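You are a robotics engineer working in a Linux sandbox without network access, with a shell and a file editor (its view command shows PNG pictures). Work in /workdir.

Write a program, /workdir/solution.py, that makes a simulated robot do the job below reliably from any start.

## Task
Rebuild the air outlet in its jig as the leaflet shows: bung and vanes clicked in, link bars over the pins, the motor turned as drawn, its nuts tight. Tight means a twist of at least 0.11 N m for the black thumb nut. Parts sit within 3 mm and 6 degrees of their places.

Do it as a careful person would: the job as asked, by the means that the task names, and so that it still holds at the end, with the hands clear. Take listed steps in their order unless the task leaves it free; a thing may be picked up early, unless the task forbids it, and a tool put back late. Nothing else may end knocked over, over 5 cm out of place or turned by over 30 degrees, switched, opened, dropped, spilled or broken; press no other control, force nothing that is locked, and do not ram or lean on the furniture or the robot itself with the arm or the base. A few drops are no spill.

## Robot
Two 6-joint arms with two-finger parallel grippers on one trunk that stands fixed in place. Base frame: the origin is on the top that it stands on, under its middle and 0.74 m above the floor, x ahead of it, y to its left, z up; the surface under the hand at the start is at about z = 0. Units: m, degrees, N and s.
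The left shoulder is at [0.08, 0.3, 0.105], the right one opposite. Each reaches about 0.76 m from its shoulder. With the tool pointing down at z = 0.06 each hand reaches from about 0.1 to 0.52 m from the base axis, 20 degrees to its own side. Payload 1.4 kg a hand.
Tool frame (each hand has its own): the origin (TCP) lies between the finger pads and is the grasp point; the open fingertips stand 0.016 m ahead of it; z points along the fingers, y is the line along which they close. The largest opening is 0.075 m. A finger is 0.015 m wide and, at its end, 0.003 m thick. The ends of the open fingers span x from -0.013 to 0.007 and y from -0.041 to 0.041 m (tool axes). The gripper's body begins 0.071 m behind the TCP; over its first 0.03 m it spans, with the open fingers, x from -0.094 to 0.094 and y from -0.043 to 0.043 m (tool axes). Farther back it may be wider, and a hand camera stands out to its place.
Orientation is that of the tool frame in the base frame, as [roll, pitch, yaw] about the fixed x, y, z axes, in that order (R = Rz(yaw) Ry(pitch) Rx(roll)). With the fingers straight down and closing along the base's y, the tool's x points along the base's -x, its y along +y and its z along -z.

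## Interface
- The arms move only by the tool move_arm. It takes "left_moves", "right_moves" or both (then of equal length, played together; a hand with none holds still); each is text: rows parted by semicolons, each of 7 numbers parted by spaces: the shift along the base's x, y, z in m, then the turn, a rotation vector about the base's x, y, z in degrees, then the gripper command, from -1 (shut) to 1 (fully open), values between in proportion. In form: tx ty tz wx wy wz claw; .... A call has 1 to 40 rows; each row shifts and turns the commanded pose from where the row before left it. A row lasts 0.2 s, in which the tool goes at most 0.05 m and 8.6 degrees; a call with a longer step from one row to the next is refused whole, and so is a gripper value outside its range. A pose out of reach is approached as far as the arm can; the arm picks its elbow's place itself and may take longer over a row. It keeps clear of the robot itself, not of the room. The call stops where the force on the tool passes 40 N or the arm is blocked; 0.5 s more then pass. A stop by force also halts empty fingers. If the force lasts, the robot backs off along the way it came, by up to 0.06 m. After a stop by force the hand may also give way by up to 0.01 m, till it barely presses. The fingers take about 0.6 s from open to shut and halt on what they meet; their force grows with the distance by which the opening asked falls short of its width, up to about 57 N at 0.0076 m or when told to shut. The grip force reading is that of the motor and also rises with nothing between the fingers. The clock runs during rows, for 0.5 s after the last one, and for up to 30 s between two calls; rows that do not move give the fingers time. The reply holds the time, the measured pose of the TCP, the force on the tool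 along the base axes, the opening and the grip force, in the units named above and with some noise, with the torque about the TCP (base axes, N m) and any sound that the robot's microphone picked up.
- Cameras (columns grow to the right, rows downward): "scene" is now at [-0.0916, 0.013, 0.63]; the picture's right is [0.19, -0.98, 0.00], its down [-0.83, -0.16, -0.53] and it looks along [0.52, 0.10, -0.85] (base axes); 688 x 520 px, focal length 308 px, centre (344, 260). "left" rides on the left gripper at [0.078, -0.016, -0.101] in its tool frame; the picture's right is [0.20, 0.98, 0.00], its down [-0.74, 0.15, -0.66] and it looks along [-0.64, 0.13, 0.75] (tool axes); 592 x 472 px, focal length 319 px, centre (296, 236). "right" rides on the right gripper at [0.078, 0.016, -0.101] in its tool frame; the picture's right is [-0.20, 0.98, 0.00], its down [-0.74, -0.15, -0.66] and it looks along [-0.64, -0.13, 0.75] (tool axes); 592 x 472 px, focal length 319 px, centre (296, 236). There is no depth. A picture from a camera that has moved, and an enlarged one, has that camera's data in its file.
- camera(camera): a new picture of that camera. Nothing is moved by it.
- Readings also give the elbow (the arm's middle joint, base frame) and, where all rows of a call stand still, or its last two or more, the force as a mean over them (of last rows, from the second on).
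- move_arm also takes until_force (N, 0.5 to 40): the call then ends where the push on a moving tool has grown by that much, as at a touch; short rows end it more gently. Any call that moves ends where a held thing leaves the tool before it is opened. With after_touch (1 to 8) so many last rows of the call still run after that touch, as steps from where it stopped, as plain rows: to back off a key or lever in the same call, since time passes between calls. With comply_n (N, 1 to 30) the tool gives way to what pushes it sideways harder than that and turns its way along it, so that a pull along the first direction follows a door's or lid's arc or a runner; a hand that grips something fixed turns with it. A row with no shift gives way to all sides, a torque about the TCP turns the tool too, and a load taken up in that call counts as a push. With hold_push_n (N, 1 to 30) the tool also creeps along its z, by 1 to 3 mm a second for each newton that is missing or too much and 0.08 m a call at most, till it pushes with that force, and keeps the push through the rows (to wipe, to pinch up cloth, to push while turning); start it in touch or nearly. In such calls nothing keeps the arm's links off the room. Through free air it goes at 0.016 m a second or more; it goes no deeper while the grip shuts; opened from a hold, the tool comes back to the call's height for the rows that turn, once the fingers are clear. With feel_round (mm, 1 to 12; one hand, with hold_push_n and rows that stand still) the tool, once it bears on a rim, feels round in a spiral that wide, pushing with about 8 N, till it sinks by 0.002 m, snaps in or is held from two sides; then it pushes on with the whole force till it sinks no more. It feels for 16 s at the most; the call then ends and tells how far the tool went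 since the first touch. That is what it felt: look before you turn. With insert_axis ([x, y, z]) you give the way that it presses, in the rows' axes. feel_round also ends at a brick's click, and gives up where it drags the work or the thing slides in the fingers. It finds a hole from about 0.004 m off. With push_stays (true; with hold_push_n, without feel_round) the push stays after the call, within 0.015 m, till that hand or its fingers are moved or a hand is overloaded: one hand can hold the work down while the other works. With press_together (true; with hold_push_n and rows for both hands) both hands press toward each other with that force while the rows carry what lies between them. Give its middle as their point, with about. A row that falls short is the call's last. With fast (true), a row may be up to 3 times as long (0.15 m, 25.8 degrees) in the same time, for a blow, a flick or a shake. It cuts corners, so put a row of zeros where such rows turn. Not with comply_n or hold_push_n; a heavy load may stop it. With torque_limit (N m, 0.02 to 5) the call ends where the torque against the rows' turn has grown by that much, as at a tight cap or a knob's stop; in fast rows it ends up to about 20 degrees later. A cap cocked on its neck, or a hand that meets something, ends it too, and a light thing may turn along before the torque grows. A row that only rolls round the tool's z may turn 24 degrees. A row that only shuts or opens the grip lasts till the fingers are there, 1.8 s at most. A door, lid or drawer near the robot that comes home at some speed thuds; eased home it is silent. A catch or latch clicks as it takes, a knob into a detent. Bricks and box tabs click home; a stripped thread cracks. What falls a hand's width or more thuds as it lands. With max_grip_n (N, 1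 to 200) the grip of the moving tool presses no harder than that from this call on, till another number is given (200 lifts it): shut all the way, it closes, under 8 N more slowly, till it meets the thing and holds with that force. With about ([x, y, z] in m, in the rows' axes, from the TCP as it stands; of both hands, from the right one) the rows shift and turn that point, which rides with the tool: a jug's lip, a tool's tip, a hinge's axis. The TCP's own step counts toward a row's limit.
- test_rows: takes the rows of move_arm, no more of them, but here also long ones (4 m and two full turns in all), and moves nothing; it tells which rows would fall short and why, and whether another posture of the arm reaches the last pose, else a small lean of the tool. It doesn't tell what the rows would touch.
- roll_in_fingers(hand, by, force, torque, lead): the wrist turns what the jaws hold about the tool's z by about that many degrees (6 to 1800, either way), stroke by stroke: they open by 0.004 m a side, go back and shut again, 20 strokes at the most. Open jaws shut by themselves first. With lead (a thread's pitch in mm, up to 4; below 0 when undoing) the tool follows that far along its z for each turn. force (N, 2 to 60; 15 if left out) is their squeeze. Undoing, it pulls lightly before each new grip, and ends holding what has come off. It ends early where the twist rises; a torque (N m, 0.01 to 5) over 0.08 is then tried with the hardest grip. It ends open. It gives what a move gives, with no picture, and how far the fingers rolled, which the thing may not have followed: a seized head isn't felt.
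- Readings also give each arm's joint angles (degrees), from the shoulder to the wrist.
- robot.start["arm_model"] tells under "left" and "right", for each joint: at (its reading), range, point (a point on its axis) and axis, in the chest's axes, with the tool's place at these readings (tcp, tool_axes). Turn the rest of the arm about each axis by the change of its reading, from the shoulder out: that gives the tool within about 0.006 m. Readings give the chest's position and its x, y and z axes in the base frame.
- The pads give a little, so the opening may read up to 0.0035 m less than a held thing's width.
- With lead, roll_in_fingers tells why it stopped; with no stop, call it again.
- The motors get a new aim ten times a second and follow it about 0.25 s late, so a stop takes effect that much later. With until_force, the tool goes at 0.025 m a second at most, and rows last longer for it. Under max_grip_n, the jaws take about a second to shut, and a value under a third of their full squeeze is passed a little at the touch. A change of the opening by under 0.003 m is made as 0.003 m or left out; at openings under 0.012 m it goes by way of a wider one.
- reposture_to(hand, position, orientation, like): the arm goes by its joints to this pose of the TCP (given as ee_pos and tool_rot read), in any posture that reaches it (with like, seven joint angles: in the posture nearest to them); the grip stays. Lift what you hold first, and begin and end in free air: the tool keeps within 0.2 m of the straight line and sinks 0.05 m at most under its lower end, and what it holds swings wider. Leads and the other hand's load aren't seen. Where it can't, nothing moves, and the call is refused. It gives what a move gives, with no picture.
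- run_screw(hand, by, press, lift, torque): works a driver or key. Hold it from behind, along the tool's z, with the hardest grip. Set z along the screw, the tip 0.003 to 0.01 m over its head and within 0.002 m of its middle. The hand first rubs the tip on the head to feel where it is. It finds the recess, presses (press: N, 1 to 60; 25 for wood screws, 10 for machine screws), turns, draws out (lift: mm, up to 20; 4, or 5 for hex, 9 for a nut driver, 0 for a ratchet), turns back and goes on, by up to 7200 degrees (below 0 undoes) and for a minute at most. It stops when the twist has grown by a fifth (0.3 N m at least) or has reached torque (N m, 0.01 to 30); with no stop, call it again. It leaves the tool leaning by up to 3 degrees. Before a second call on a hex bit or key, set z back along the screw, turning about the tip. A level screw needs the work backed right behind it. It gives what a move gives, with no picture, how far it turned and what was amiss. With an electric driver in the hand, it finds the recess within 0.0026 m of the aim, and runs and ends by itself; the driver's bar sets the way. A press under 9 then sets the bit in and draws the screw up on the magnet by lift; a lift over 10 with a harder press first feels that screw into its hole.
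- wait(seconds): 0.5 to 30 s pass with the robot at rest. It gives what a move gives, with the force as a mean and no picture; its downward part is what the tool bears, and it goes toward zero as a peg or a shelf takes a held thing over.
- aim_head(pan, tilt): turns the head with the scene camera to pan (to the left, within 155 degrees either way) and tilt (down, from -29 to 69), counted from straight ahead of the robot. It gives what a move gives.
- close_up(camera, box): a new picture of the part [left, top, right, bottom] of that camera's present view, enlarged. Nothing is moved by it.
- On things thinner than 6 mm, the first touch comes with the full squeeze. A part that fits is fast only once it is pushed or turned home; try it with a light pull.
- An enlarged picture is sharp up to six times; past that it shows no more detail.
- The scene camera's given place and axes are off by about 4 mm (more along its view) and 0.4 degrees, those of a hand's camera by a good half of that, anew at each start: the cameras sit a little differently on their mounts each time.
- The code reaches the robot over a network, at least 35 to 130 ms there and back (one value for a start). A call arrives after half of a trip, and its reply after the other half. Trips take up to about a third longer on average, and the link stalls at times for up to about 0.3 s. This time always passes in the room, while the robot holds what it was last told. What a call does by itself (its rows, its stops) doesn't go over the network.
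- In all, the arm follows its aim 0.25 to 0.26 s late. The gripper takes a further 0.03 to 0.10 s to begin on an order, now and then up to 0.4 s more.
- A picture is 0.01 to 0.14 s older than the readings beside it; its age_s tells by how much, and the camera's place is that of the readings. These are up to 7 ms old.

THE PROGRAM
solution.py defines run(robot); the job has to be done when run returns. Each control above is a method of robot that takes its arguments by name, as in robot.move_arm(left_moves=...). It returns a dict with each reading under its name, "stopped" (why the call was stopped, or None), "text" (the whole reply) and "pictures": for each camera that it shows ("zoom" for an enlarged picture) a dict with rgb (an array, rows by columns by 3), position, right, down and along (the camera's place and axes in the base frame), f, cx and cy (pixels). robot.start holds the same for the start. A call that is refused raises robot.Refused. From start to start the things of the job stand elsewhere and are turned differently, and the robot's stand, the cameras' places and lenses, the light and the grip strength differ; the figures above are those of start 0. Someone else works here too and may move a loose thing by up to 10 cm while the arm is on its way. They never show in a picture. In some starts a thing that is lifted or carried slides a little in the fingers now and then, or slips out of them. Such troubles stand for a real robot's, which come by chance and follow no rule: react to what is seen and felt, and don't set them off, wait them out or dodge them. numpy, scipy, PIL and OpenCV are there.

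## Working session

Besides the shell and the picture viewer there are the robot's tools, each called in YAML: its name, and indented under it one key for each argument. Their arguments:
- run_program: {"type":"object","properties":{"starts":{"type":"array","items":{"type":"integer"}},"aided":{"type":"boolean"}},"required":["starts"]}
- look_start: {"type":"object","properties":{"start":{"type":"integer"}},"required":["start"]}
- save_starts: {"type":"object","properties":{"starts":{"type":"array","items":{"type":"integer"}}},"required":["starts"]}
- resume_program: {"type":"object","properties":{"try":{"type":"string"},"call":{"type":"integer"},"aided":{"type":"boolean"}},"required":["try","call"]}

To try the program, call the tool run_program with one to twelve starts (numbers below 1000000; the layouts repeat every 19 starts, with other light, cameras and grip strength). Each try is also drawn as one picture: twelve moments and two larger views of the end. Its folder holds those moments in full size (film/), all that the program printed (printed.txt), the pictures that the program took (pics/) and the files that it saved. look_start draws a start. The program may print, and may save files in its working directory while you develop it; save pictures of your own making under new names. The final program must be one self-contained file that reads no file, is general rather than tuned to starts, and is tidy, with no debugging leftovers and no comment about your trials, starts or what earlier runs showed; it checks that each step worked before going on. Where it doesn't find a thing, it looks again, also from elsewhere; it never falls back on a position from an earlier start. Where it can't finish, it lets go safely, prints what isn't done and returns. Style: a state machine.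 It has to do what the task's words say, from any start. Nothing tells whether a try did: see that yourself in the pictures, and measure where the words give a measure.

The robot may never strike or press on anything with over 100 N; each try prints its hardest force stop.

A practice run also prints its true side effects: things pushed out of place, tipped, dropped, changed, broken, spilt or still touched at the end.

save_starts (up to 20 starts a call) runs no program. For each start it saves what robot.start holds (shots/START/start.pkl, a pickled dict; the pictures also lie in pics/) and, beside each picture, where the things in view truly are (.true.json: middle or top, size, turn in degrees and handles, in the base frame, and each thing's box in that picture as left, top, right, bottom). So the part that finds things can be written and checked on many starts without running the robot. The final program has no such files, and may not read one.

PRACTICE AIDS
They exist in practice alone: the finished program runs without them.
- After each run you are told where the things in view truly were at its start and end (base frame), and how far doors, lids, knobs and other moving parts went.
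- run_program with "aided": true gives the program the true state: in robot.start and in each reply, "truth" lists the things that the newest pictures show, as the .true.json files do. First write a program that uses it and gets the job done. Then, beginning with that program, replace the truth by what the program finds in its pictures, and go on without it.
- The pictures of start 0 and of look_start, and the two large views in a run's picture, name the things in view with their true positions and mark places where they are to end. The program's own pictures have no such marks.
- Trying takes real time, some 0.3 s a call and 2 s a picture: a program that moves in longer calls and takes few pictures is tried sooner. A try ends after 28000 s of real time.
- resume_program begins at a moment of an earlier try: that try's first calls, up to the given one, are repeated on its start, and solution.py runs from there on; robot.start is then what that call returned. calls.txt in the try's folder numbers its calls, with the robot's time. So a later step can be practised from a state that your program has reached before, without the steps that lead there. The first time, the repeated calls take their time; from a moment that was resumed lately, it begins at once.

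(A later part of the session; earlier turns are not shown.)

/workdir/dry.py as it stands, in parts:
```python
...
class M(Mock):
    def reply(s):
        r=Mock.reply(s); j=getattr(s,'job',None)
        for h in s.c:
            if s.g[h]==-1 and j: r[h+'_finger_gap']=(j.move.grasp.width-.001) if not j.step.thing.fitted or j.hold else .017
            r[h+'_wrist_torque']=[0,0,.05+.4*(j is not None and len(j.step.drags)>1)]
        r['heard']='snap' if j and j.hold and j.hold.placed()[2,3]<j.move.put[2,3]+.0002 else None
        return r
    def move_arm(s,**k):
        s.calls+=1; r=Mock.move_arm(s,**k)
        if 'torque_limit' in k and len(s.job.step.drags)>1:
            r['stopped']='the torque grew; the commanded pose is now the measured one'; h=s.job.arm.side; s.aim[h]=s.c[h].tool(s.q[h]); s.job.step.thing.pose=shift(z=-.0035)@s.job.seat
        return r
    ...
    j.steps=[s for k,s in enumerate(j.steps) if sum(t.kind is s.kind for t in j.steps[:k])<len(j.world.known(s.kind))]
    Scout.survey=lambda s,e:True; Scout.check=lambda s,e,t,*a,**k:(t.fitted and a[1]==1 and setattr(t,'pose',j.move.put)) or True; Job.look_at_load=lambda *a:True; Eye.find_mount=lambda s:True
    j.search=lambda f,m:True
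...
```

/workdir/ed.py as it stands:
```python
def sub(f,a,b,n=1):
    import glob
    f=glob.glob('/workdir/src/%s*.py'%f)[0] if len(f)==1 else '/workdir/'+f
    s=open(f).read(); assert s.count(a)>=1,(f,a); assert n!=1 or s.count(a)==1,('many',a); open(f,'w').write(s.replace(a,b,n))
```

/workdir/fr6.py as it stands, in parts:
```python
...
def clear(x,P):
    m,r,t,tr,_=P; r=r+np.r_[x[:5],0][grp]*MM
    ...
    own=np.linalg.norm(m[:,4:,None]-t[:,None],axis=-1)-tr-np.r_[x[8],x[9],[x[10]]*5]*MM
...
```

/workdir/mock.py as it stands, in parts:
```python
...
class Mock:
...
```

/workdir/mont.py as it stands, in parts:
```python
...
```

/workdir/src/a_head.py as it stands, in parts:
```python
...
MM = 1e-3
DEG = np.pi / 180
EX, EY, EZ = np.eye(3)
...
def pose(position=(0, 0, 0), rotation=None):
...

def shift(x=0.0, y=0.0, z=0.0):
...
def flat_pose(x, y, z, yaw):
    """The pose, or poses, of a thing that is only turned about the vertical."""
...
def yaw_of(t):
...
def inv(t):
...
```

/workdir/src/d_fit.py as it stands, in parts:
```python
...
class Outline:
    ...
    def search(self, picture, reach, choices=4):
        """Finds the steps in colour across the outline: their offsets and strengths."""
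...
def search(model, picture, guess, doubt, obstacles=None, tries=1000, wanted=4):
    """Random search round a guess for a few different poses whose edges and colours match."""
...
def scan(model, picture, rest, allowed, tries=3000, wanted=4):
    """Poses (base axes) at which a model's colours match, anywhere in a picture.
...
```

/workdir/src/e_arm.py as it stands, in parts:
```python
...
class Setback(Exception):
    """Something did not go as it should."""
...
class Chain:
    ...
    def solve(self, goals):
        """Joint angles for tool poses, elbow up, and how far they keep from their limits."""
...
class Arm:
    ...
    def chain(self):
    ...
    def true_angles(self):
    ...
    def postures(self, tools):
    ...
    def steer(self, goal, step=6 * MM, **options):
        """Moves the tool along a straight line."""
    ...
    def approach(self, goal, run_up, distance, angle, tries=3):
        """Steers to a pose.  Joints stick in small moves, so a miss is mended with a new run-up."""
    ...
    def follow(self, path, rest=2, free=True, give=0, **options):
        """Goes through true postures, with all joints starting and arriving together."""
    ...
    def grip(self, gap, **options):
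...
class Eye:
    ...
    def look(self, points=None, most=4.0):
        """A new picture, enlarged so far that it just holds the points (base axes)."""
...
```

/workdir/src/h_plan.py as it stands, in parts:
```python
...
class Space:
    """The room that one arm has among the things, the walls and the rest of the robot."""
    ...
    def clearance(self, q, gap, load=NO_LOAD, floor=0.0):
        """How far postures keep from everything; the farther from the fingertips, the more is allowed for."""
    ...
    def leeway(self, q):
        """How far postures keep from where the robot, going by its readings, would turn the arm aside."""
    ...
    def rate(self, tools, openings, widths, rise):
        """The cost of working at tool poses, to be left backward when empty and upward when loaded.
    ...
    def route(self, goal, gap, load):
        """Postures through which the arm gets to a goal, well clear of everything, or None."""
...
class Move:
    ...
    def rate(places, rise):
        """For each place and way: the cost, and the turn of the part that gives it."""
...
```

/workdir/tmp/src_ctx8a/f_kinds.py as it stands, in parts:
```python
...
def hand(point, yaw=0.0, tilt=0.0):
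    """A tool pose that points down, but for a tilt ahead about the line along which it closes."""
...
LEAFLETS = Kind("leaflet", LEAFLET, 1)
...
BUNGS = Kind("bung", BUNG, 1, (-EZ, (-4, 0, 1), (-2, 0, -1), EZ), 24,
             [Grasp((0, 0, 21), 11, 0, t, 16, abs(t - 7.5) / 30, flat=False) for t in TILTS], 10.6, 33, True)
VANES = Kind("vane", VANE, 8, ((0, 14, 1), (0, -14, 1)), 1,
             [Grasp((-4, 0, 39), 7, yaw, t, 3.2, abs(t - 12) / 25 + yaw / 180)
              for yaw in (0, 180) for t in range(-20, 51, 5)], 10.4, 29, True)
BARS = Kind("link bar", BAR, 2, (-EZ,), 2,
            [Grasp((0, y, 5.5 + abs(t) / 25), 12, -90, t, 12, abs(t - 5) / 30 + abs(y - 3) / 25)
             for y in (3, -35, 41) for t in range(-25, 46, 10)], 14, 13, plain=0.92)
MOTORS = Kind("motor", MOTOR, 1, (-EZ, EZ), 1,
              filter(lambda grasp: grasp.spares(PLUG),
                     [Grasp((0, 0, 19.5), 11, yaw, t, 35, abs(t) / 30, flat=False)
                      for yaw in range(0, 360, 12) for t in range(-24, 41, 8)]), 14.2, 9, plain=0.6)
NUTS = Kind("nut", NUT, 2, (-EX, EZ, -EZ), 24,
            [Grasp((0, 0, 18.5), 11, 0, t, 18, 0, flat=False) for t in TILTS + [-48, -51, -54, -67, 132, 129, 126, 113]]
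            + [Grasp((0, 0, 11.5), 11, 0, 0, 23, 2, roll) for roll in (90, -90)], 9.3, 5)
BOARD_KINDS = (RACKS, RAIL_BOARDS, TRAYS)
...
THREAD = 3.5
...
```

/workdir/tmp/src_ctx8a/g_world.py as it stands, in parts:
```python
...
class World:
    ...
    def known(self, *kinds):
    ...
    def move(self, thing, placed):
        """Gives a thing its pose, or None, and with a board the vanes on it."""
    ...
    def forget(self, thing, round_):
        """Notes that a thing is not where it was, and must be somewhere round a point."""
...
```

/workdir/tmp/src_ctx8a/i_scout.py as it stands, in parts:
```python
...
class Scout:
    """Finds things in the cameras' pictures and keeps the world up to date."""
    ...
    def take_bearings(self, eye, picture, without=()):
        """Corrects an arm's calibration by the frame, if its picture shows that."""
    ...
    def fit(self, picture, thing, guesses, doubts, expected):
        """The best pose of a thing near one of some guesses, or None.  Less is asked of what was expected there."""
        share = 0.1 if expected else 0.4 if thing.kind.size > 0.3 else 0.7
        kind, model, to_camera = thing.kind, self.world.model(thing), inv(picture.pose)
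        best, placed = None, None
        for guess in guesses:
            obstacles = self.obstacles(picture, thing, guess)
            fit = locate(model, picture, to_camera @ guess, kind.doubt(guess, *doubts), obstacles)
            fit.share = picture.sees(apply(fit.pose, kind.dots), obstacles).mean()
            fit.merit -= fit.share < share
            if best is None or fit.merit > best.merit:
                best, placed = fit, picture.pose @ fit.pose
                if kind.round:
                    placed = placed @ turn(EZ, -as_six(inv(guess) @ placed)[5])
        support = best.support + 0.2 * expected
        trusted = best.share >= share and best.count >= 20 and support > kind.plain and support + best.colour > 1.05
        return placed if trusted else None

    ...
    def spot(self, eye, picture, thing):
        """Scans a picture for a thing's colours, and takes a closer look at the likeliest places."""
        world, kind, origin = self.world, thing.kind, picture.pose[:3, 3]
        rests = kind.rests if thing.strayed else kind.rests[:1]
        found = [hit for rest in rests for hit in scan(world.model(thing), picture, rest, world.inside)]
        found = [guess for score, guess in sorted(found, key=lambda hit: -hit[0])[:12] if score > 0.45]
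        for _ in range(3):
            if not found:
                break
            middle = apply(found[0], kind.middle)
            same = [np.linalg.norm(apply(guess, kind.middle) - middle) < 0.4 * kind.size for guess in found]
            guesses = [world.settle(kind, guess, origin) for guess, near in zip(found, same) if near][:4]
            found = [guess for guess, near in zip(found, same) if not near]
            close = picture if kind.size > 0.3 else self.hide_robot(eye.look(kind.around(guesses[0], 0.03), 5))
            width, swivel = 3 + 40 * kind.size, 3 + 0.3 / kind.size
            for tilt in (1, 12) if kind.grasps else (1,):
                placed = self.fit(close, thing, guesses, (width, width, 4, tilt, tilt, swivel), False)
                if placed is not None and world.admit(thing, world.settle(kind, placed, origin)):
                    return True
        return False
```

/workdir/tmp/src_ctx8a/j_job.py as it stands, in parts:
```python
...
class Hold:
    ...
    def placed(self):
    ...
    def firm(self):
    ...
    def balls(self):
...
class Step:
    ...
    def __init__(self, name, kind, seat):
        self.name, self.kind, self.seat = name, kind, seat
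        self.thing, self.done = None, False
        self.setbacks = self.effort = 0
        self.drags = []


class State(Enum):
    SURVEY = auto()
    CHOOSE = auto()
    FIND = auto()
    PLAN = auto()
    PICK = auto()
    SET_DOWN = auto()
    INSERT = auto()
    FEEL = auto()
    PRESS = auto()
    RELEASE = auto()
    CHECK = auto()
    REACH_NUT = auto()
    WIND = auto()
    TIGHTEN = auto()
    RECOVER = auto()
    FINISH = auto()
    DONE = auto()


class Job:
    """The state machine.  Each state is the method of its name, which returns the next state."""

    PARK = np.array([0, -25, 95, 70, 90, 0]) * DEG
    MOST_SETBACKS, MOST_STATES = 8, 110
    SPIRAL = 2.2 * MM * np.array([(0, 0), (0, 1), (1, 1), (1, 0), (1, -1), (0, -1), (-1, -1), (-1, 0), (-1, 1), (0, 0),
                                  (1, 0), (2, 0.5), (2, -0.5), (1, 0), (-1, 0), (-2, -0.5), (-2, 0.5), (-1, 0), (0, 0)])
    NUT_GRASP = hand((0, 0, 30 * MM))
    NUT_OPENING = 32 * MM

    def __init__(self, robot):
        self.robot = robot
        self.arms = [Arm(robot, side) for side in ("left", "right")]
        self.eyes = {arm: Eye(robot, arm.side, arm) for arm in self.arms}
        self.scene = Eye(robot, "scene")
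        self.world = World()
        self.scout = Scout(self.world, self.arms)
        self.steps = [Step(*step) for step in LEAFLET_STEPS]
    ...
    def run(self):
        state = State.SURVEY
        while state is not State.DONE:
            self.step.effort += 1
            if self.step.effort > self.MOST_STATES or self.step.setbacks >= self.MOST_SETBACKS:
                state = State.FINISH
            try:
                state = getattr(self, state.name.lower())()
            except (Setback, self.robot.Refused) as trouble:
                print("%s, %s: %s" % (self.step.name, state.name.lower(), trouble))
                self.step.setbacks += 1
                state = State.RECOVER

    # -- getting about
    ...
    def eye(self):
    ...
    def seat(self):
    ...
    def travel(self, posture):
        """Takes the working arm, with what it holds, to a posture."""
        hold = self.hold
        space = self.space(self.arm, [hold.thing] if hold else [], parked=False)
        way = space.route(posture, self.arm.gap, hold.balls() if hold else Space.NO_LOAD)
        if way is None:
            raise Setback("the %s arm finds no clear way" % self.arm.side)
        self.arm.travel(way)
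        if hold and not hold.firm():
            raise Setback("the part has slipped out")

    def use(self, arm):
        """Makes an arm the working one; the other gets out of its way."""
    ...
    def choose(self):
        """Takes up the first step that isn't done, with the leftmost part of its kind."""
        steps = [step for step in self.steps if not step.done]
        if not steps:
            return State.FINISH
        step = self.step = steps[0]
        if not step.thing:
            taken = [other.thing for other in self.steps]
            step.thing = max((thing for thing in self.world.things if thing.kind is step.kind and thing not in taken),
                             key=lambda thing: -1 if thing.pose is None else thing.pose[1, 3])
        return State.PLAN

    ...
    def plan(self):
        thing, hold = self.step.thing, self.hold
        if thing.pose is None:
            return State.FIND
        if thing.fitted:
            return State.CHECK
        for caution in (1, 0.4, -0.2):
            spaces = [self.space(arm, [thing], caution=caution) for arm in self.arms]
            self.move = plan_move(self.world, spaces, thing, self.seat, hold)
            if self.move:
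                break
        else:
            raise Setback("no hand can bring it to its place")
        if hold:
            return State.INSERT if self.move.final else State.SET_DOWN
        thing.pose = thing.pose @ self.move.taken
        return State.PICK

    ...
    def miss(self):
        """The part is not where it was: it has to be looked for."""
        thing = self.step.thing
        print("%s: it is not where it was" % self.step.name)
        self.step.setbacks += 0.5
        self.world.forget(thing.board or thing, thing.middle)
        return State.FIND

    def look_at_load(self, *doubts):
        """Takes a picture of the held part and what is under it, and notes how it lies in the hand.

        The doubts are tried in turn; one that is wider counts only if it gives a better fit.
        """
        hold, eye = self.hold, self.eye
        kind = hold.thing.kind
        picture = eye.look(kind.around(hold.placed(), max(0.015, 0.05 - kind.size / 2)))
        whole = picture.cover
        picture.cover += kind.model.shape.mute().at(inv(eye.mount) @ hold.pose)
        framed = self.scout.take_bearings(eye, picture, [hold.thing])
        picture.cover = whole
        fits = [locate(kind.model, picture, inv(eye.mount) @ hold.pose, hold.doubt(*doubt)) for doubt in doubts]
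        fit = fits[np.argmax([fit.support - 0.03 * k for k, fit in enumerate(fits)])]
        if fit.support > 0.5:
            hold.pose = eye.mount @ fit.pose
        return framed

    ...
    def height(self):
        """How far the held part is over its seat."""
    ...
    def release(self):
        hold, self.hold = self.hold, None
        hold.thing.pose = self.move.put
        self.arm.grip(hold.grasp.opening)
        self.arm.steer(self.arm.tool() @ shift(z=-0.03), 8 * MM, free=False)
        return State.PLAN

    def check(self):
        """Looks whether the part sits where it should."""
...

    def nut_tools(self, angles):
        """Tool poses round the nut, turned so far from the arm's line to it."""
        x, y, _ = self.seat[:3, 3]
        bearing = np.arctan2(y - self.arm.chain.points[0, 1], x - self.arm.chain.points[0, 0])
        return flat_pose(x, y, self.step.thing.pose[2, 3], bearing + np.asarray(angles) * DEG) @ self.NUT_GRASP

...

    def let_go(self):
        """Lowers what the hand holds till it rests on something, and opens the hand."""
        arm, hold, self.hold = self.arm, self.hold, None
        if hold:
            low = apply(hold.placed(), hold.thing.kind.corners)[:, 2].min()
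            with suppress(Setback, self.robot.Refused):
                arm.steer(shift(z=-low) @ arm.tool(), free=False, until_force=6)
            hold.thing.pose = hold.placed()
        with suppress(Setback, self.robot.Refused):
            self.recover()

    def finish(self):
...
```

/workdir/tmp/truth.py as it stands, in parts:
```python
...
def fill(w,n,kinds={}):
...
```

```bash
cd /workdir; python3 - <<'E'
from ed import sub
sub('i','''        share = 0.1 if expected else 0.4 if thing.kind.size > 0.3 else 0.7
        kind, model, to_camera = thing.kind, self.world.model(thing), inv(picture.pose)
''','''        kind, model, to_camera = thing.kind, self.world.model(thing), inv(picture.pose)
        share, count = (0.1, 20) if expected else (0.4, 50) if kind.size > 0.3 else (0.7, 20)
''')
sub('i','''            fit.merit -= fit.share < share
''','''            fit.striking = kind in BOARD_KINDS and fit.share > 0.25 and fit.support + fit.colour > 1.55
            fit.merit -= fit.share < share and not fit.striking
''')
sub('i','''        trusted = best.share >= share and best.count >= 20 and support > kind.plain and support + best.colour > 1.05
        return placed if trusted else None''','''        plain = best.share >= share and support > kind.plain and support + best.colour > 1.05
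        return placed if best.count >= count and (plain or best.striking) else None''')
sub('i','''        found = [hit for rest in rests for hit in scan(world.model(thing), picture, rest, world.inside)]
''','''        found = [(score, guess) for rest in rests for score, guess in scan(world.model(thing), picture, rest, world.inside)
                 if kind is not LEAFLETS or abs(yaw_of(guess)) < 50 * DEG]
''')
sub('j','''        self.drags = []
''','''        self.twists = []
''')
sub('j','''    TIGHTEN = auto()
''','''    CHECK_NUT = auto()
''')
sub('j','''    NUT_GRASP = hand((0, 0, 30 * MM))
    NUT_OPENING = 32 * MM
''','''    NUT_GRASP, NUT_OPENING = hand((0, 0, 29 * MM)), 42 * MM
    NUT_SQUEEZE, TIGHT = 45, 0.17
''')
sub('j','''                self.step.setbacks += 1
                state''','''                self.step.setbacks += 1
                self.arm.mishaps.append(self.arm.true_angles())
                state''')
sub('j','''        """Takes the working arm, with what it holds, to a posture."""
        hold = self.hold
        space = self.space(self.arm, [hold.thing] if hold else [], parked=False)
        way = space.route(posture, self.arm.gap, hold.balls() if hold else Space.NO_LOAD)
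        if way is None:
            raise Setback("the %s arm finds no clear way" % self.arm.side)
        self.arm.travel(way)
        if hold and not hold.firm():
            raise Setback("the part has slipped out")
''','''        """Takes the working arm, with what it holds, to a posture.  If it is hemmed in, it goes back as it came."""
        arm, hold = self.arm, self.hold
        space = self.space(arm, [hold.thing] if hold else [], parked=False)
        while (way := space.route(posture, arm.gap, hold.balls() if hold else Space.NO_LOAD)) is None:
            if not arm.trail:
                raise Setback("the %s arm finds no clear way" % arm.side)
            arm.travel([arm.true_angles(), arm.trail.pop()])
        arm.travel(way)
        arm.trail = list(way[1:][-2:])
        if hold and not hold.firm():
            raise Setback("the part has slipped out")

    def back_off(self):
        """Draws the empty hand back along its fingers or, failing that, upward."""
        tool = self.arm.tool()
        for goal in (tool @ shift(z=-0.03), shift(z=0.03) @ tool):
            with suppress(Setback, self.robot.Refused):
                self.arm.steer(goal, 8 * MM, free=False)
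                return
''')
sub('j','''        if not step.thing:
            taken''','''        if not step.thing:
            for arm in self.arms:
                arm.mishaps.clear()
            taken''')
sub('j','''        if thing.fitted:
            return State.CHECK
''','''        if thing.fitted:
            return State.REACH_NUT if self.step.twists else State.CHECK
''')
sub('j','''        else:
            raise Setback("no hand can bring it to its place")''','''        else:
            if not hold:
                self.world.forget(thing.board or thing, thing.middle)
            raise Setback("no hand can bring it to its place")''')
sub('j','''        self.step.setbacks += 0.5
''','''        self.step.setbacks += 0.5
        thing.fitted = False
''')
sub('j','fit = fits[np.argmax([fit.support - 0.03 * k for k, fit in enumerate(fits)])]','fit = fits[np.argmax([fit.support + 0.5 * fit.colour - 0.045 * k for k, fit in enumerate(fits)])]')
sub('j','''        self.arm.steer(self.arm.tool() @ shift(z=-0.03), 8 * MM, free=False)
        return State.PLAN''','''        self.back_off()
        return State.PLAN''')
s=open('src/j_job.py').read()
a=s.index('    def nut_tools'); b=s.index('    def let_go')
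s=s[:a]+'''    def nut_tools(self, angles, rise=0.0):
        """Tool poses round the nut, turned so far from the arm's line to it."""
        x, y, z = self.seat[:3, 3]
        bearing = np.arctan2(y - self.arm.chain.points[0, 1], x - self.arm.chain.points[0, 0])
        return flat_pose(x, y, z + rise, bearing + np.asarray(angles) * DEG) @ self.NUT_GRASP

    def swing(self, start, end, sink=0.0, **options):
        angles = np.linspace(start, end, int(abs(end - start) / 7.5) + 2)[1:]
        self.arm.follow(self.arm.postures(self.nut_tools(angles, -sink)), **options)

    def reach_nut(self):
        """Brings the nearer hand down round the nut, wound up for a stroke."""
        self.use(min(self.arms, key=lambda arm: np.linalg.norm(arm.chain.points[0] - self.seat[:3, 3])))
        arm = self.arm
        self.travel(arm.postures(self.nut_tools(90, 0.03)))
        arm.grip(self.NUT_OPENING)
        self.scout.take_bearings(self.eye, self.eye.look())
        arm.approach(self.nut_tools(90, 0.016), -0.012 * EZ, 3.5 * MM, 3 * DEG)
        arm.steer(self.nut_tools(90), free=False)
        return State.WIND

    def resisted(self):
        """In how many of the last two strokes the twist, less the wrist's own drag, was well over what is asked."""
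        twists = np.array(self.step.twists)
        drag = np.median(np.r_[0.06, twists[twists < 0.2]])
        return np.sum(twists[-2:] - drag > self.TIGHT)

    def wind(self):
        """Gives the nut a stroke: half a turn, or a short one once it resists.

        The squeeze is such that the pads slip before the thread can suffer.
        """
        arm, step = self.arm, self.step
        arm.grip(0, max_grip_n=self.NUT_SQUEEZE if len(step.twists) < 18 else 200)
        if arm.gap < 8 * MM:
            step.twists, step.thing.fitted = [], False
        if abs(arm.gap - 17 * MM) > 2.5 * MM:
            raise Setback("the fingers shut to %.1f mm" % (arm.gap / MM))
        end = 50 if self.resisted() else -90
        self.swing(90, end, 1.5 * MM, free=False, rest=1)
        step.twists.append(arm.torque[2])
        arm.grip(self.NUT_OPENING, max_grip_n=200)
        if self.resisted() == 2:
            return State.CHECK_NUT
        self.swing(end, 90)
        return State.WIND

    def check_nut(self):
        """Looks whether the nut resists because it is down, not because it jams on the way."""
        nut = self.step.thing
        self.back_off()
        nut.pose = down = shift(z=-THREAD * MM) @ self.seat
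        self.scout.take_bearings(self.eye, self.eye.look())
        if self.scout.check(self.eye, nut, 0.05, 0.5, 0.5, 2, 0.7, 0.7, 0.1) and nut.pose[2, 3] > down[2, 3] + 2.7 * MM:
            self.step.twists.append(0)
            raise Setback("it stands %.1f mm high" % ((nut.pose - down)[2, 3] / MM))
        nut.pose, self.step.done = down, True
        return State.CHOOSE

    def recover(self):
        """Gets the hand free after a setback, and goes on from what is known."""
        arm, hold = self.arm, self.hold
        if hold:
            there = np.linalg.norm((hold.placed() - self.move.put)[:2, 3]) < 0.012
            if hold.firm():
                return State.PRESS if there and self.move.final and self.height() < 3 * MM else State.PLAN
            self.hold, hold.thing.pose, hold.thing.strayed = None, self.move.put, True
            if not there:
                self.world.forget(hold.thing, hold.placed()[:3, 3])
        with suppress(Setback, self.robot.Refused):
            if arm.claw == -1:
                arm.grip(arm.gap + 0.02, max_grip_n=200)
        if arm.tool()[2, 3] < 0.085:
            self.back_off()
        return State.CHOOSE if self.world.frame is not None else State.SURVEY

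'''+s[b:]
open('src/j_job.py','w').write(s)
sub('j','''            hold.thing.pose = hold.placed()
        with suppress(Setback, self.robot.Refused):
            self.recover()
''','''            hold.thing.pose = hold.placed()
        self.recover()
''')
E
sed -n '/def let_go/,$p' src/j_job.py
```

```text
    def let_go(self):
        """Lowers what the hand holds till it rests on something, and opens the hand."""
        arm, hold, self.hold = self.arm, self.hold, None
        if hold:
            low = apply(hold.placed(), hold.thing.kind.corners)[:, 2].min()
            with suppress(Setback, self.robot.Refused):
                arm.steer(shift(z=-low) @ arm.tool(), free=False, until_force=6)
            hold.thing.pose = hold.placed()
        self.recover()

    def finish(self):
        """Lets go, takes the hands away and tells what isn't done."""
        self.let_go()
        for arm in [self.arm] + self.arms:
            try:
                self.use(arm)
                self.travel(self.PARK)
            except (Setback, self.robot.Refused) as trouble:
                print("the %s arm is not parked: %s" % (arm.side, trouble))
        left = [step.name for step in self.steps if not step.done]
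        print("Not done: " + ", ".join(left) if left else "The outlet is rebuilt.")
        return State.DONE


def run(robot):
    Job(robot).run()
```

```bash
cd /workdir; for r in runs/023_start2[0134567] runs/023_start3[01] runs/022*; do python3 - $r <<'E'
import sys,re,numpy as np
f,b=[],[]
for l in open(sys.argv[1]+'/log.txt'):
    m=re.search(r'swing (-?\d+)>(-?\d+) at (-?\d+) M \[(.*?)\]',l)
    if m:
        t=float(m.group(4).split()[2]); a,e,at=map(int,m.groups()[:3])
        if e==-90 and at<-85: f.append(t)
        if e==90 and a<0: b.append(t)
if f and b: print(sys.argv[1],len(f),np.percentile(f,[0,50,100]),len(b),np.percentile(b,[0,50,100]))
E
done
```

```text
runs/023_start20 18 [ 1.   5.5 22. ] 20 [-9.  -3.5  1. ]
runs/023_start21 11 [4. 7. 9.] 11 [-7. -4. -1.]
runs/023_start23 22 [1. 6. 9.] 23 [-9. -5. -1.]
runs/023_start24 5 [2. 7. 9.] 8 [-7. -4. -2.]
runs/023_start25 23 [ 2.  6. 10.] 23 [-10.  -6.  -2.]
runs/023_start26 15 [ 3.  5. 33.] 14 [-8. -4.  1.]
runs/023_start27 19 [2. 5. 9.] 19 [-8. -3. -1.]
runs/023_start31 23 [ 1.  5. 13.] 24 [-7. -3.  5.]
```

```bash
cd /workdir; python3 - <<'E'
from ed import sub
sub('j','''        self.twists = []
''','''        self.twists, self.drags = [], [0.05]
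''')
sub('j','''        twists = np.array(self.step.twists)
        drag = np.median(np.r_[0.06, twists[twists < 0.2]])
        return np.sum(twists[-2:] - drag > self.TIGHT)''','''        return np.sum(np.array(self.step.twists[-2:]) > np.median(self.step.drags) + self.TIGHT)''')
sub('j','''        self.swing(end, 90)
''','''        self.swing(end, 90)
        step.drags.append(-arm.torque[2])
''')
sub('j','NUT_SQUEEZE, TIGHT = 45, 0.17','NUT_SQUEEZE, TIGHT = 45, 0.19')
sub('tmp/dry.py','.05+.4*(j is not None and len(j.step.drags)>1)','(.05+.4*(len(j.step.twists)>1))*(1 if s.g[h]==-1 else -1) if j else 0')
s=open('tmp/dry.py').read(); a=s.index("        if 'torque_limit'"); b=s.index("        return r\nfor n")
open('tmp/dry.py','w').write((s[:a]+s[b:]).replace("Scout.survey=","Scout.take_bearings=lambda *a:True; Scout.survey="))
E
cp tmp/dry.py .; (python3 dry.py 0 1 2 3 4 5 6 7 8 9 > tmp/d1.txt 2>&1 & python3 dry.py 10 11 12 13 14 15 16 17 18 > tmp/d2.txt 2>&1; wait); cat tmp/d1.txt tmp/d2.txt | grep -v "is rebuilt" | sed -E 's/ v[lr][0-9]+ c[01]\.[0-9]//g' | cut -c1-520
```

```text
0: | bu r(518,-312 l14)>(157,-41 l14) c3.8 | bu l(159,-37 l14)>(302,258 l14) c0.3 | li l(382,473 l4)>(335,167 l4) c0.2 | li l(427,453 l14)>(335,1 l14) c1.1 | mo r(365,-340 l15)>(316,-120 l15) c0.9 | nu r(508,-108 l14)>(156,-42 l15) c6.0 | nu r(148,-46 l35)>(345,-131 l54) c1.5 | nu r(222,-186 l36)>(282,-120 l54) c1.4 t20 sim508 calls 267
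1: | bu r(203,-365 l14)>(252,158 l14) c2.2 | li l(279,362 l4)>(285,67 l4) c0.1 | li l(230,347 l14)>(285,-98 l14) c1.4 | mo r(397,-394 l15)>(266,-225 l15) c0.9 | nu r(523,-302 l39)>(292,-231 l50) c2.4 | nu r(386,-541 l0)>(166,-556 l0) c5.5 | nu r(172,-553 l38)>(241,-231 l50) c1.9 t13 sim495 calls 257
2: | bu r(246,-381 l14)>(159,37 l14) c3.1 | bu l(160,40 l0)>(305,248 l0) c0.2 | li l(318,429 l4)>(335,157 l4) c0.1 | li l(275,403 l14)>(335,-8 l14) c0.8 | mo r(162,-156 l15)>(320,-135 l15) c0.9 | nu r(398,-261 l0)>(163,-46 l0) c4.0 | nu r(166,-51 l35)>(347,-141 l54) c1.5 | nu r(518,-287 l0)>(163,-146 l0) c5.3 | nu r(166,-151 l35)>(282,-130 l54) c1.5 t20 sim509 calls 278
3: | bu l(398,-52 l14)>(302,208 l14) c1.2 | li l(256,415 l4)>(335,117 l4) c0.2 | li l(213,387 l14)>(335,-48 l14) c1.2 | mo r(458,-384 l15)>(319,-175 l15) c1.3 | nu r(154,-206 l29)>(160,-39 l0) c6.6 | nu r(147,-46 l38)>(342,-181 l50) c1.7 | nu r(504,-266 l14)>(160,-39 l0) c6.9 | nu r(148,-46 l35)>(282,-170 l54) c1.5 t17 sim512 calls 271
4: | bu r(520,-459 l14)>(302,5 l14) c1.5 | li l(227,216 l14)>(335,-80 l14) c1.8 | li r(262,178 l25)>(335,-263 l25) c2.9 | mo r(437,-700 l32)>(315,-378 l32) c4.4 | nu r(237,-486 l0)>(163,-146 l0) c4.7 | nu r(167,-152 l41)>(340,-380 l48) c1.9 | nu r(81,-592 l0)>(163,-146 l0) c4.2 | nu r(166,-151 l35)>(283,-377 l54) c1.5 t19 sim533 calls 272
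5: | bu r(460,-134 l14)>(117,-119 l14) c4.4 | bu l(120,-117 l15)>(252,306 l14) c0.8 | li l(354,496 l4)>(285,217 l4) c0.1 | li l(307,480 l4)>(285,49 l4) c0.2 | mo r(452,-264 l7)>(267,-71 l7) c1.4 | nu l(156,49 l42)>(286,-73 l48) c2.7 | nu l(104,-14 l14)>(124,91 l14) c5.4 | nu r(126,87 l38)>(243,-81 l50) c2.0 t16 sim539 calls 275
6: | bu l(182,-194 l14)>(306,210 l14) c2.6 | li l(371,409 l4)>(335,117 l4) c0.2 | li l(321,402 l14)>(335,-48 l14) c1.2 | mo r(155,-387 l24)>(164,-46 l23) c4.9 | mo r(164,-44 l15)>(316,-170 l15) c0.9 | nu r(525,-385 l36)>(345,-181 l54) c3.0 | nu r(293,-421 l36)>(282,-170 l54) c1.4 t12 sim486 calls 258
7: | bu r(502,-243 l14)>(157,-41 l14) c3.7 | bu l(159,-37 l14)>(302,208 l14) c0.3 vr25 c2.2 | li l(299,350 l4)>(335,117 l4) c0.2 | li l(348,337 l14)>(335,-48 l14) c1.2 | mo r(126,-449 l0)>(158,-42 l0) c3.5 | mo r(158,-45 l15)>(316,-170 l15) c0.9 | nu r(267,-265 l0)>(160,-39 l0) c6.2 | nu r(147,-46 l38)>(342,-181 l50) c1.7 | nu r(474,-285 l0)>(163,-146 l0) c5.0 | nu r(166,-151 l35)>(282,-170 l54) c1.5 t25 sim548 calls 291
8: | bu r(413,-217 l14)>(157,-41 l14) c3.1 | bu l(159,-37 l14)>(302,208 l14) c0.3 | li l(228,420 l4)>(335,117 l4) c0.2 | li l(274,400 l14)>(335,-48 l14) c1.2 | mo r(183,-275 l15)>(160,-39 l16) c4.1 | mo r(158,-41 l15)>(316,-175 l15) c0.9 | nu r(472,-293 l0)>(163,-146 l0) c5.3 | nu r(166,-152 l38)>(342,-181 l50) c1.7 | nu r(248,-391 l0)>(163,-146 l0) c4.2 | nu r(166,-151 l35)>(282,-170 l54) c1.5 t26 sim553 calls 291
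9: | bu r(574,-258 l29)>(303,202 l29) c4.6 | li l(391,409 l4)>(335,117 l4) c0.2 | li l(340,401 l14)>(335,-48 l14) c1.2 | mo r(583,-401 l24)>(157,-46 l24) c5.8 | mo r(161,-45 l15)>(316,-170 l15) c0.9 | nu r(460,-287 l36)>(345,-181 l54) c2.6 | nu r(249,-303 l0)>(163,-46 l0) c4.0 | nu r(166,-51 l35)>(282,-170 l54) c1.5 t24 sim499 calls 269
10: | li l(185,456 l4)>(335,217 l4) c0.1 | li l(228,431 l14)>(335,51 l14) c0.5 | mo r(167,-253 l24)>(161,-41 l23) c4.6 | mo r(158,-41 l15)>(315,-75 l15) c0.9 | nu r(545,-94 l30)>(160,-39 l0) c8.3 | nu r(148,-46 l35)>(347,-81 l54) c1.5 | nu r(452,-290 l0)>(163,-46 l0) c4.7 | nu r(166,-51 l35)>(282,-70 l54) c1.5 t23 sim497 calls 263
nut 1, plan: no hand can bring it to its place
Not done: nut 1, nut 2
11: | bu r(401,-460 l14)>(253,155 l14) c2.0 | li l(280,360 l4)>(285,67 l4) c0.1 | li l(232,348 l14)>(285,-98 l14) c1.4 | mo r(301,-330 l15)>(266,-220 l15) c0.9 t7 sim324 calls 177
12: | li l(425,291 l14)>(335,19 l14) c0.7 | li l(475,287 l4)>(160,84 l5) c5.0 | li r(160,75 l5)>(335,-159 l4) c1.0 | nu r(210,-29 l0)>(153,-43 l0) c4.2 | nu r(147,-46 l38)>(342,-281 l50) c1.7 | nu r(522,-494 l23)>(160,-37 l23) c8.5 | nu l(160,-33 l0)>(153,-43 l0) c4.1 | nu r(148,-46 l35)>(286,-280 l54) c1.5 t22 sim512 calls 266
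13: | bu r(330,-462 l14)>(303,105 l14) c1.1 | li l(297,289 l14)>(335,19 l14) c0.6 | li l(347,285 l4)>(157,-36 l5) c4.0 | li r(162,-43 l5)>(335,-159 l4) c0.8 | mo r(558,-478 l32)>(315,-278 l32) c4.2 | nu r(239,-359 l0)>(153,-43 l0) c4.2 | nu r(147,-46 l38)>(342,-281 l50) c1.7 t16 sim430 calls 234
14: | li l(422,436 l4)>(335,117 l4) c0.4 | li l(377,414 l14)>(335,-48 l14) c1.2 | mo r(271,-402 l15)>(316,-175 l15) c0.9 | nu r(482,-353 l36)>(345,-181 l54) c2.0 | nu r(323,-400 l36)>(282,-170 l54) c1.4 t7 sim421 calls 229
15: | bu l(139,-115 l14)>(302,208 l14) c0.8 | li l(202,418 l4)>(335,117 l4) c0.2 | li l(252,409 l14)>(335,-48 l14) c1.2 | mo r(192,-312 l7)>(159,-38 l8) c3.8 | mo r(158,-40 l15)>(316,-175 l15) c0.9 | nu r(510,-252 l39)>(342,-181 l50) c2.4 | nu r(279,-503 l36)>(282,-170 l54) c1.4 t12 sim481 calls 258
16: | li l(327,416 l4)>(285,117 l4) c0.0 | li l(280,398 l14)>(285,-48 l14) c0.8 | mo r(534,-201 l24)>(265,-169 l24) c3.3 | nu r(332,-327 l36)>(295,-181 l54) c1.4 | nu r(432,-458 l36)>(241,-181 l54) c1.8 t8 sim442 calls 233
17: | bu r(547,-195 l14)>(157,-41 l14) c4.7 | bu l(159,-37 l14)>(302,258 l14) c0.3 | li l(198,465 l4)>(335,167 l4) c0.1 | li l(244,446 l14)>(335,1 l14) c0.7 | mo r(349,-219 l15)>(316,-125 l15) c0.9 | nu r(619,-193 l42)>(160,-40 l42) c11.9 | nu l(160,-25 l41)>(336,-123 l48) c3.7 | nu r(310,-406 l14)>(163,-146 l0) c5.3 | nu r(166,-151 l35)>(282,-120 l54) c1.5 t23 sim533 calls 281
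18: | bu r(317,-347 l29)>(303,202 l29) c3.4 | li l(287,419 l4)>(335,117 l4) c0.2 | li l(337,416 l14)>(335,-48 l14) c1.2 | mo r(136,-68 l15)>(316,-170 l15) c1.3 | nu l(160,-183 l42)>(336,-173 l48) c4.8 | nu r(187,-460 l36)>(282,-170 l54) c1.4 t13 sim483 calls 249
```

```bash
cd /workdir; cat > tmp/why.py <<'E'
import sys; sys.path[:0]=['.','tmp']
from truth import *
from mock import Mock
n=int(sys.argv[1]); j=Job(Mock(n)); fill(j.world,n); w=j.world
for t in w.known(NUTS,MOTORS,BUNGS): print(t.kind.name,t.middle*1000,t.pose[:3,2])
th=max(w.known(NUTS),key=lambda t:t.pose[1,3]); k=NUTS
for t in w.known(MOTORS,BUNGS,BARS,VANES): t.pose=None
poses=np.array([g.pose for g in k.grasps]); tools=th.pose@k.symmetries[:,None]@poses
for arm in j.arms:
  for c in (1,.4,-.2):
    s=j.space(arm,[th],caution=c); cost=s.rate(tools,.036,.018,.02); q,room=arm.chain.solve(tools); ok=room>3*DEG
    lw=s.leeway(q[ok]); cl=s.clearance(q[ok],.036)
    m,r=arm.chain.balls(q[ok],.036); fl=(m[:,3:,2]-r[3:]).min(1)>0
    print(arm.side,c,np.isfinite(cost).sum(),cost.min(),ok.sum(),fl.sum(),np.sort(lw[fl])[-5:]*1000,np.sort(cl)[-3:]*1000)
E
python3 tmp/why.py 11; python3 tmp/why.py 18
```

```text
motor [ 306.95 -332.96   16.  ] [0. 0. 1.]
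bung [ 404. -462.   13.] [0. 0. 1.]
nut [  91. -428.    9.] [-1.    0.07  0.  ]
nut [ 425. -549.    9.] [-0.81  0.59  0.  ]
left 1 0 inf 65 0 [] [-54.92 -54.86 -50.2 ]
left 0.4 0 inf 65 0 [] [-48.32 -48.26 -44.9 ]
left -0.2 0 inf 65 0 [] [-41.72 -41.66 -41.3 ]
right 1 0 inf 225 19 [-39.98 -38.23 -29.63 -26.54 -24.82] [-29.63 -26.54 -24.82]
right 0.4 0 inf 225 19 [-33.38 -31.63 -23.03 -19.94 -18.22] [-24.63 -19.94 -18.22]
right -0.2 0 inf 225 19 [-26.78 -25.03 -16.43 -13.34 -11.62] [-21.96 -13.34 -11.62]
motor [131.05 -67.03  11.  ] [0. 0. 1.]
bung [ 323. -347.   21.] [0. 0. 1.]
nut [ 201. -457.    9.] [-0.97 -0.26  0.  ]
nut [ 158. -198.    9.] [0.21 0.98 0.  ]
left 1 5 1.7779861693534826 105 13 [3.03 4.74 5.62 6.53 7.45] [1.93 1.96 2.14]
left 0.4 6 1.3913185389446783 105 13 [ 9.63 11.34 12.22 13.13 14.05] [2.41 2.74 3.2 ]
left -0.2 7 1.3230685389446784 105 13 [16.23 17.94 18.82 19.73 20.65] [2.69 3.01 3.47]
right 1 2 0.18046281571828127 242 20 [-4.48 -2.11 10.32 12.74 23.9 ] [-0.82  2.82  3.28]
right 0.4 5 0.11221281571828134 242 20 [ 2.12  4.49 16.92 19.34 30.5 ] [2.89 3.09 3.55]
right -0.2 5 0.0 242 20 [ 8.72 11.09 23.52 25.94 37.1 ] [3.36 3.82 4.59]
```

```bash
cd /workdir; ls shots/11/pics | head; python3 mont.py tmp/m.png 2 1 0.8 shots/11/pics/*scene.png shots/17/pics/*scene.png
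```

```text
000_left.json
000_left.png
000_left.true.json
000_right.json
000_right.png
000_right.true.json
000_scene.json
000_scene.png
000_scene.true.json
```

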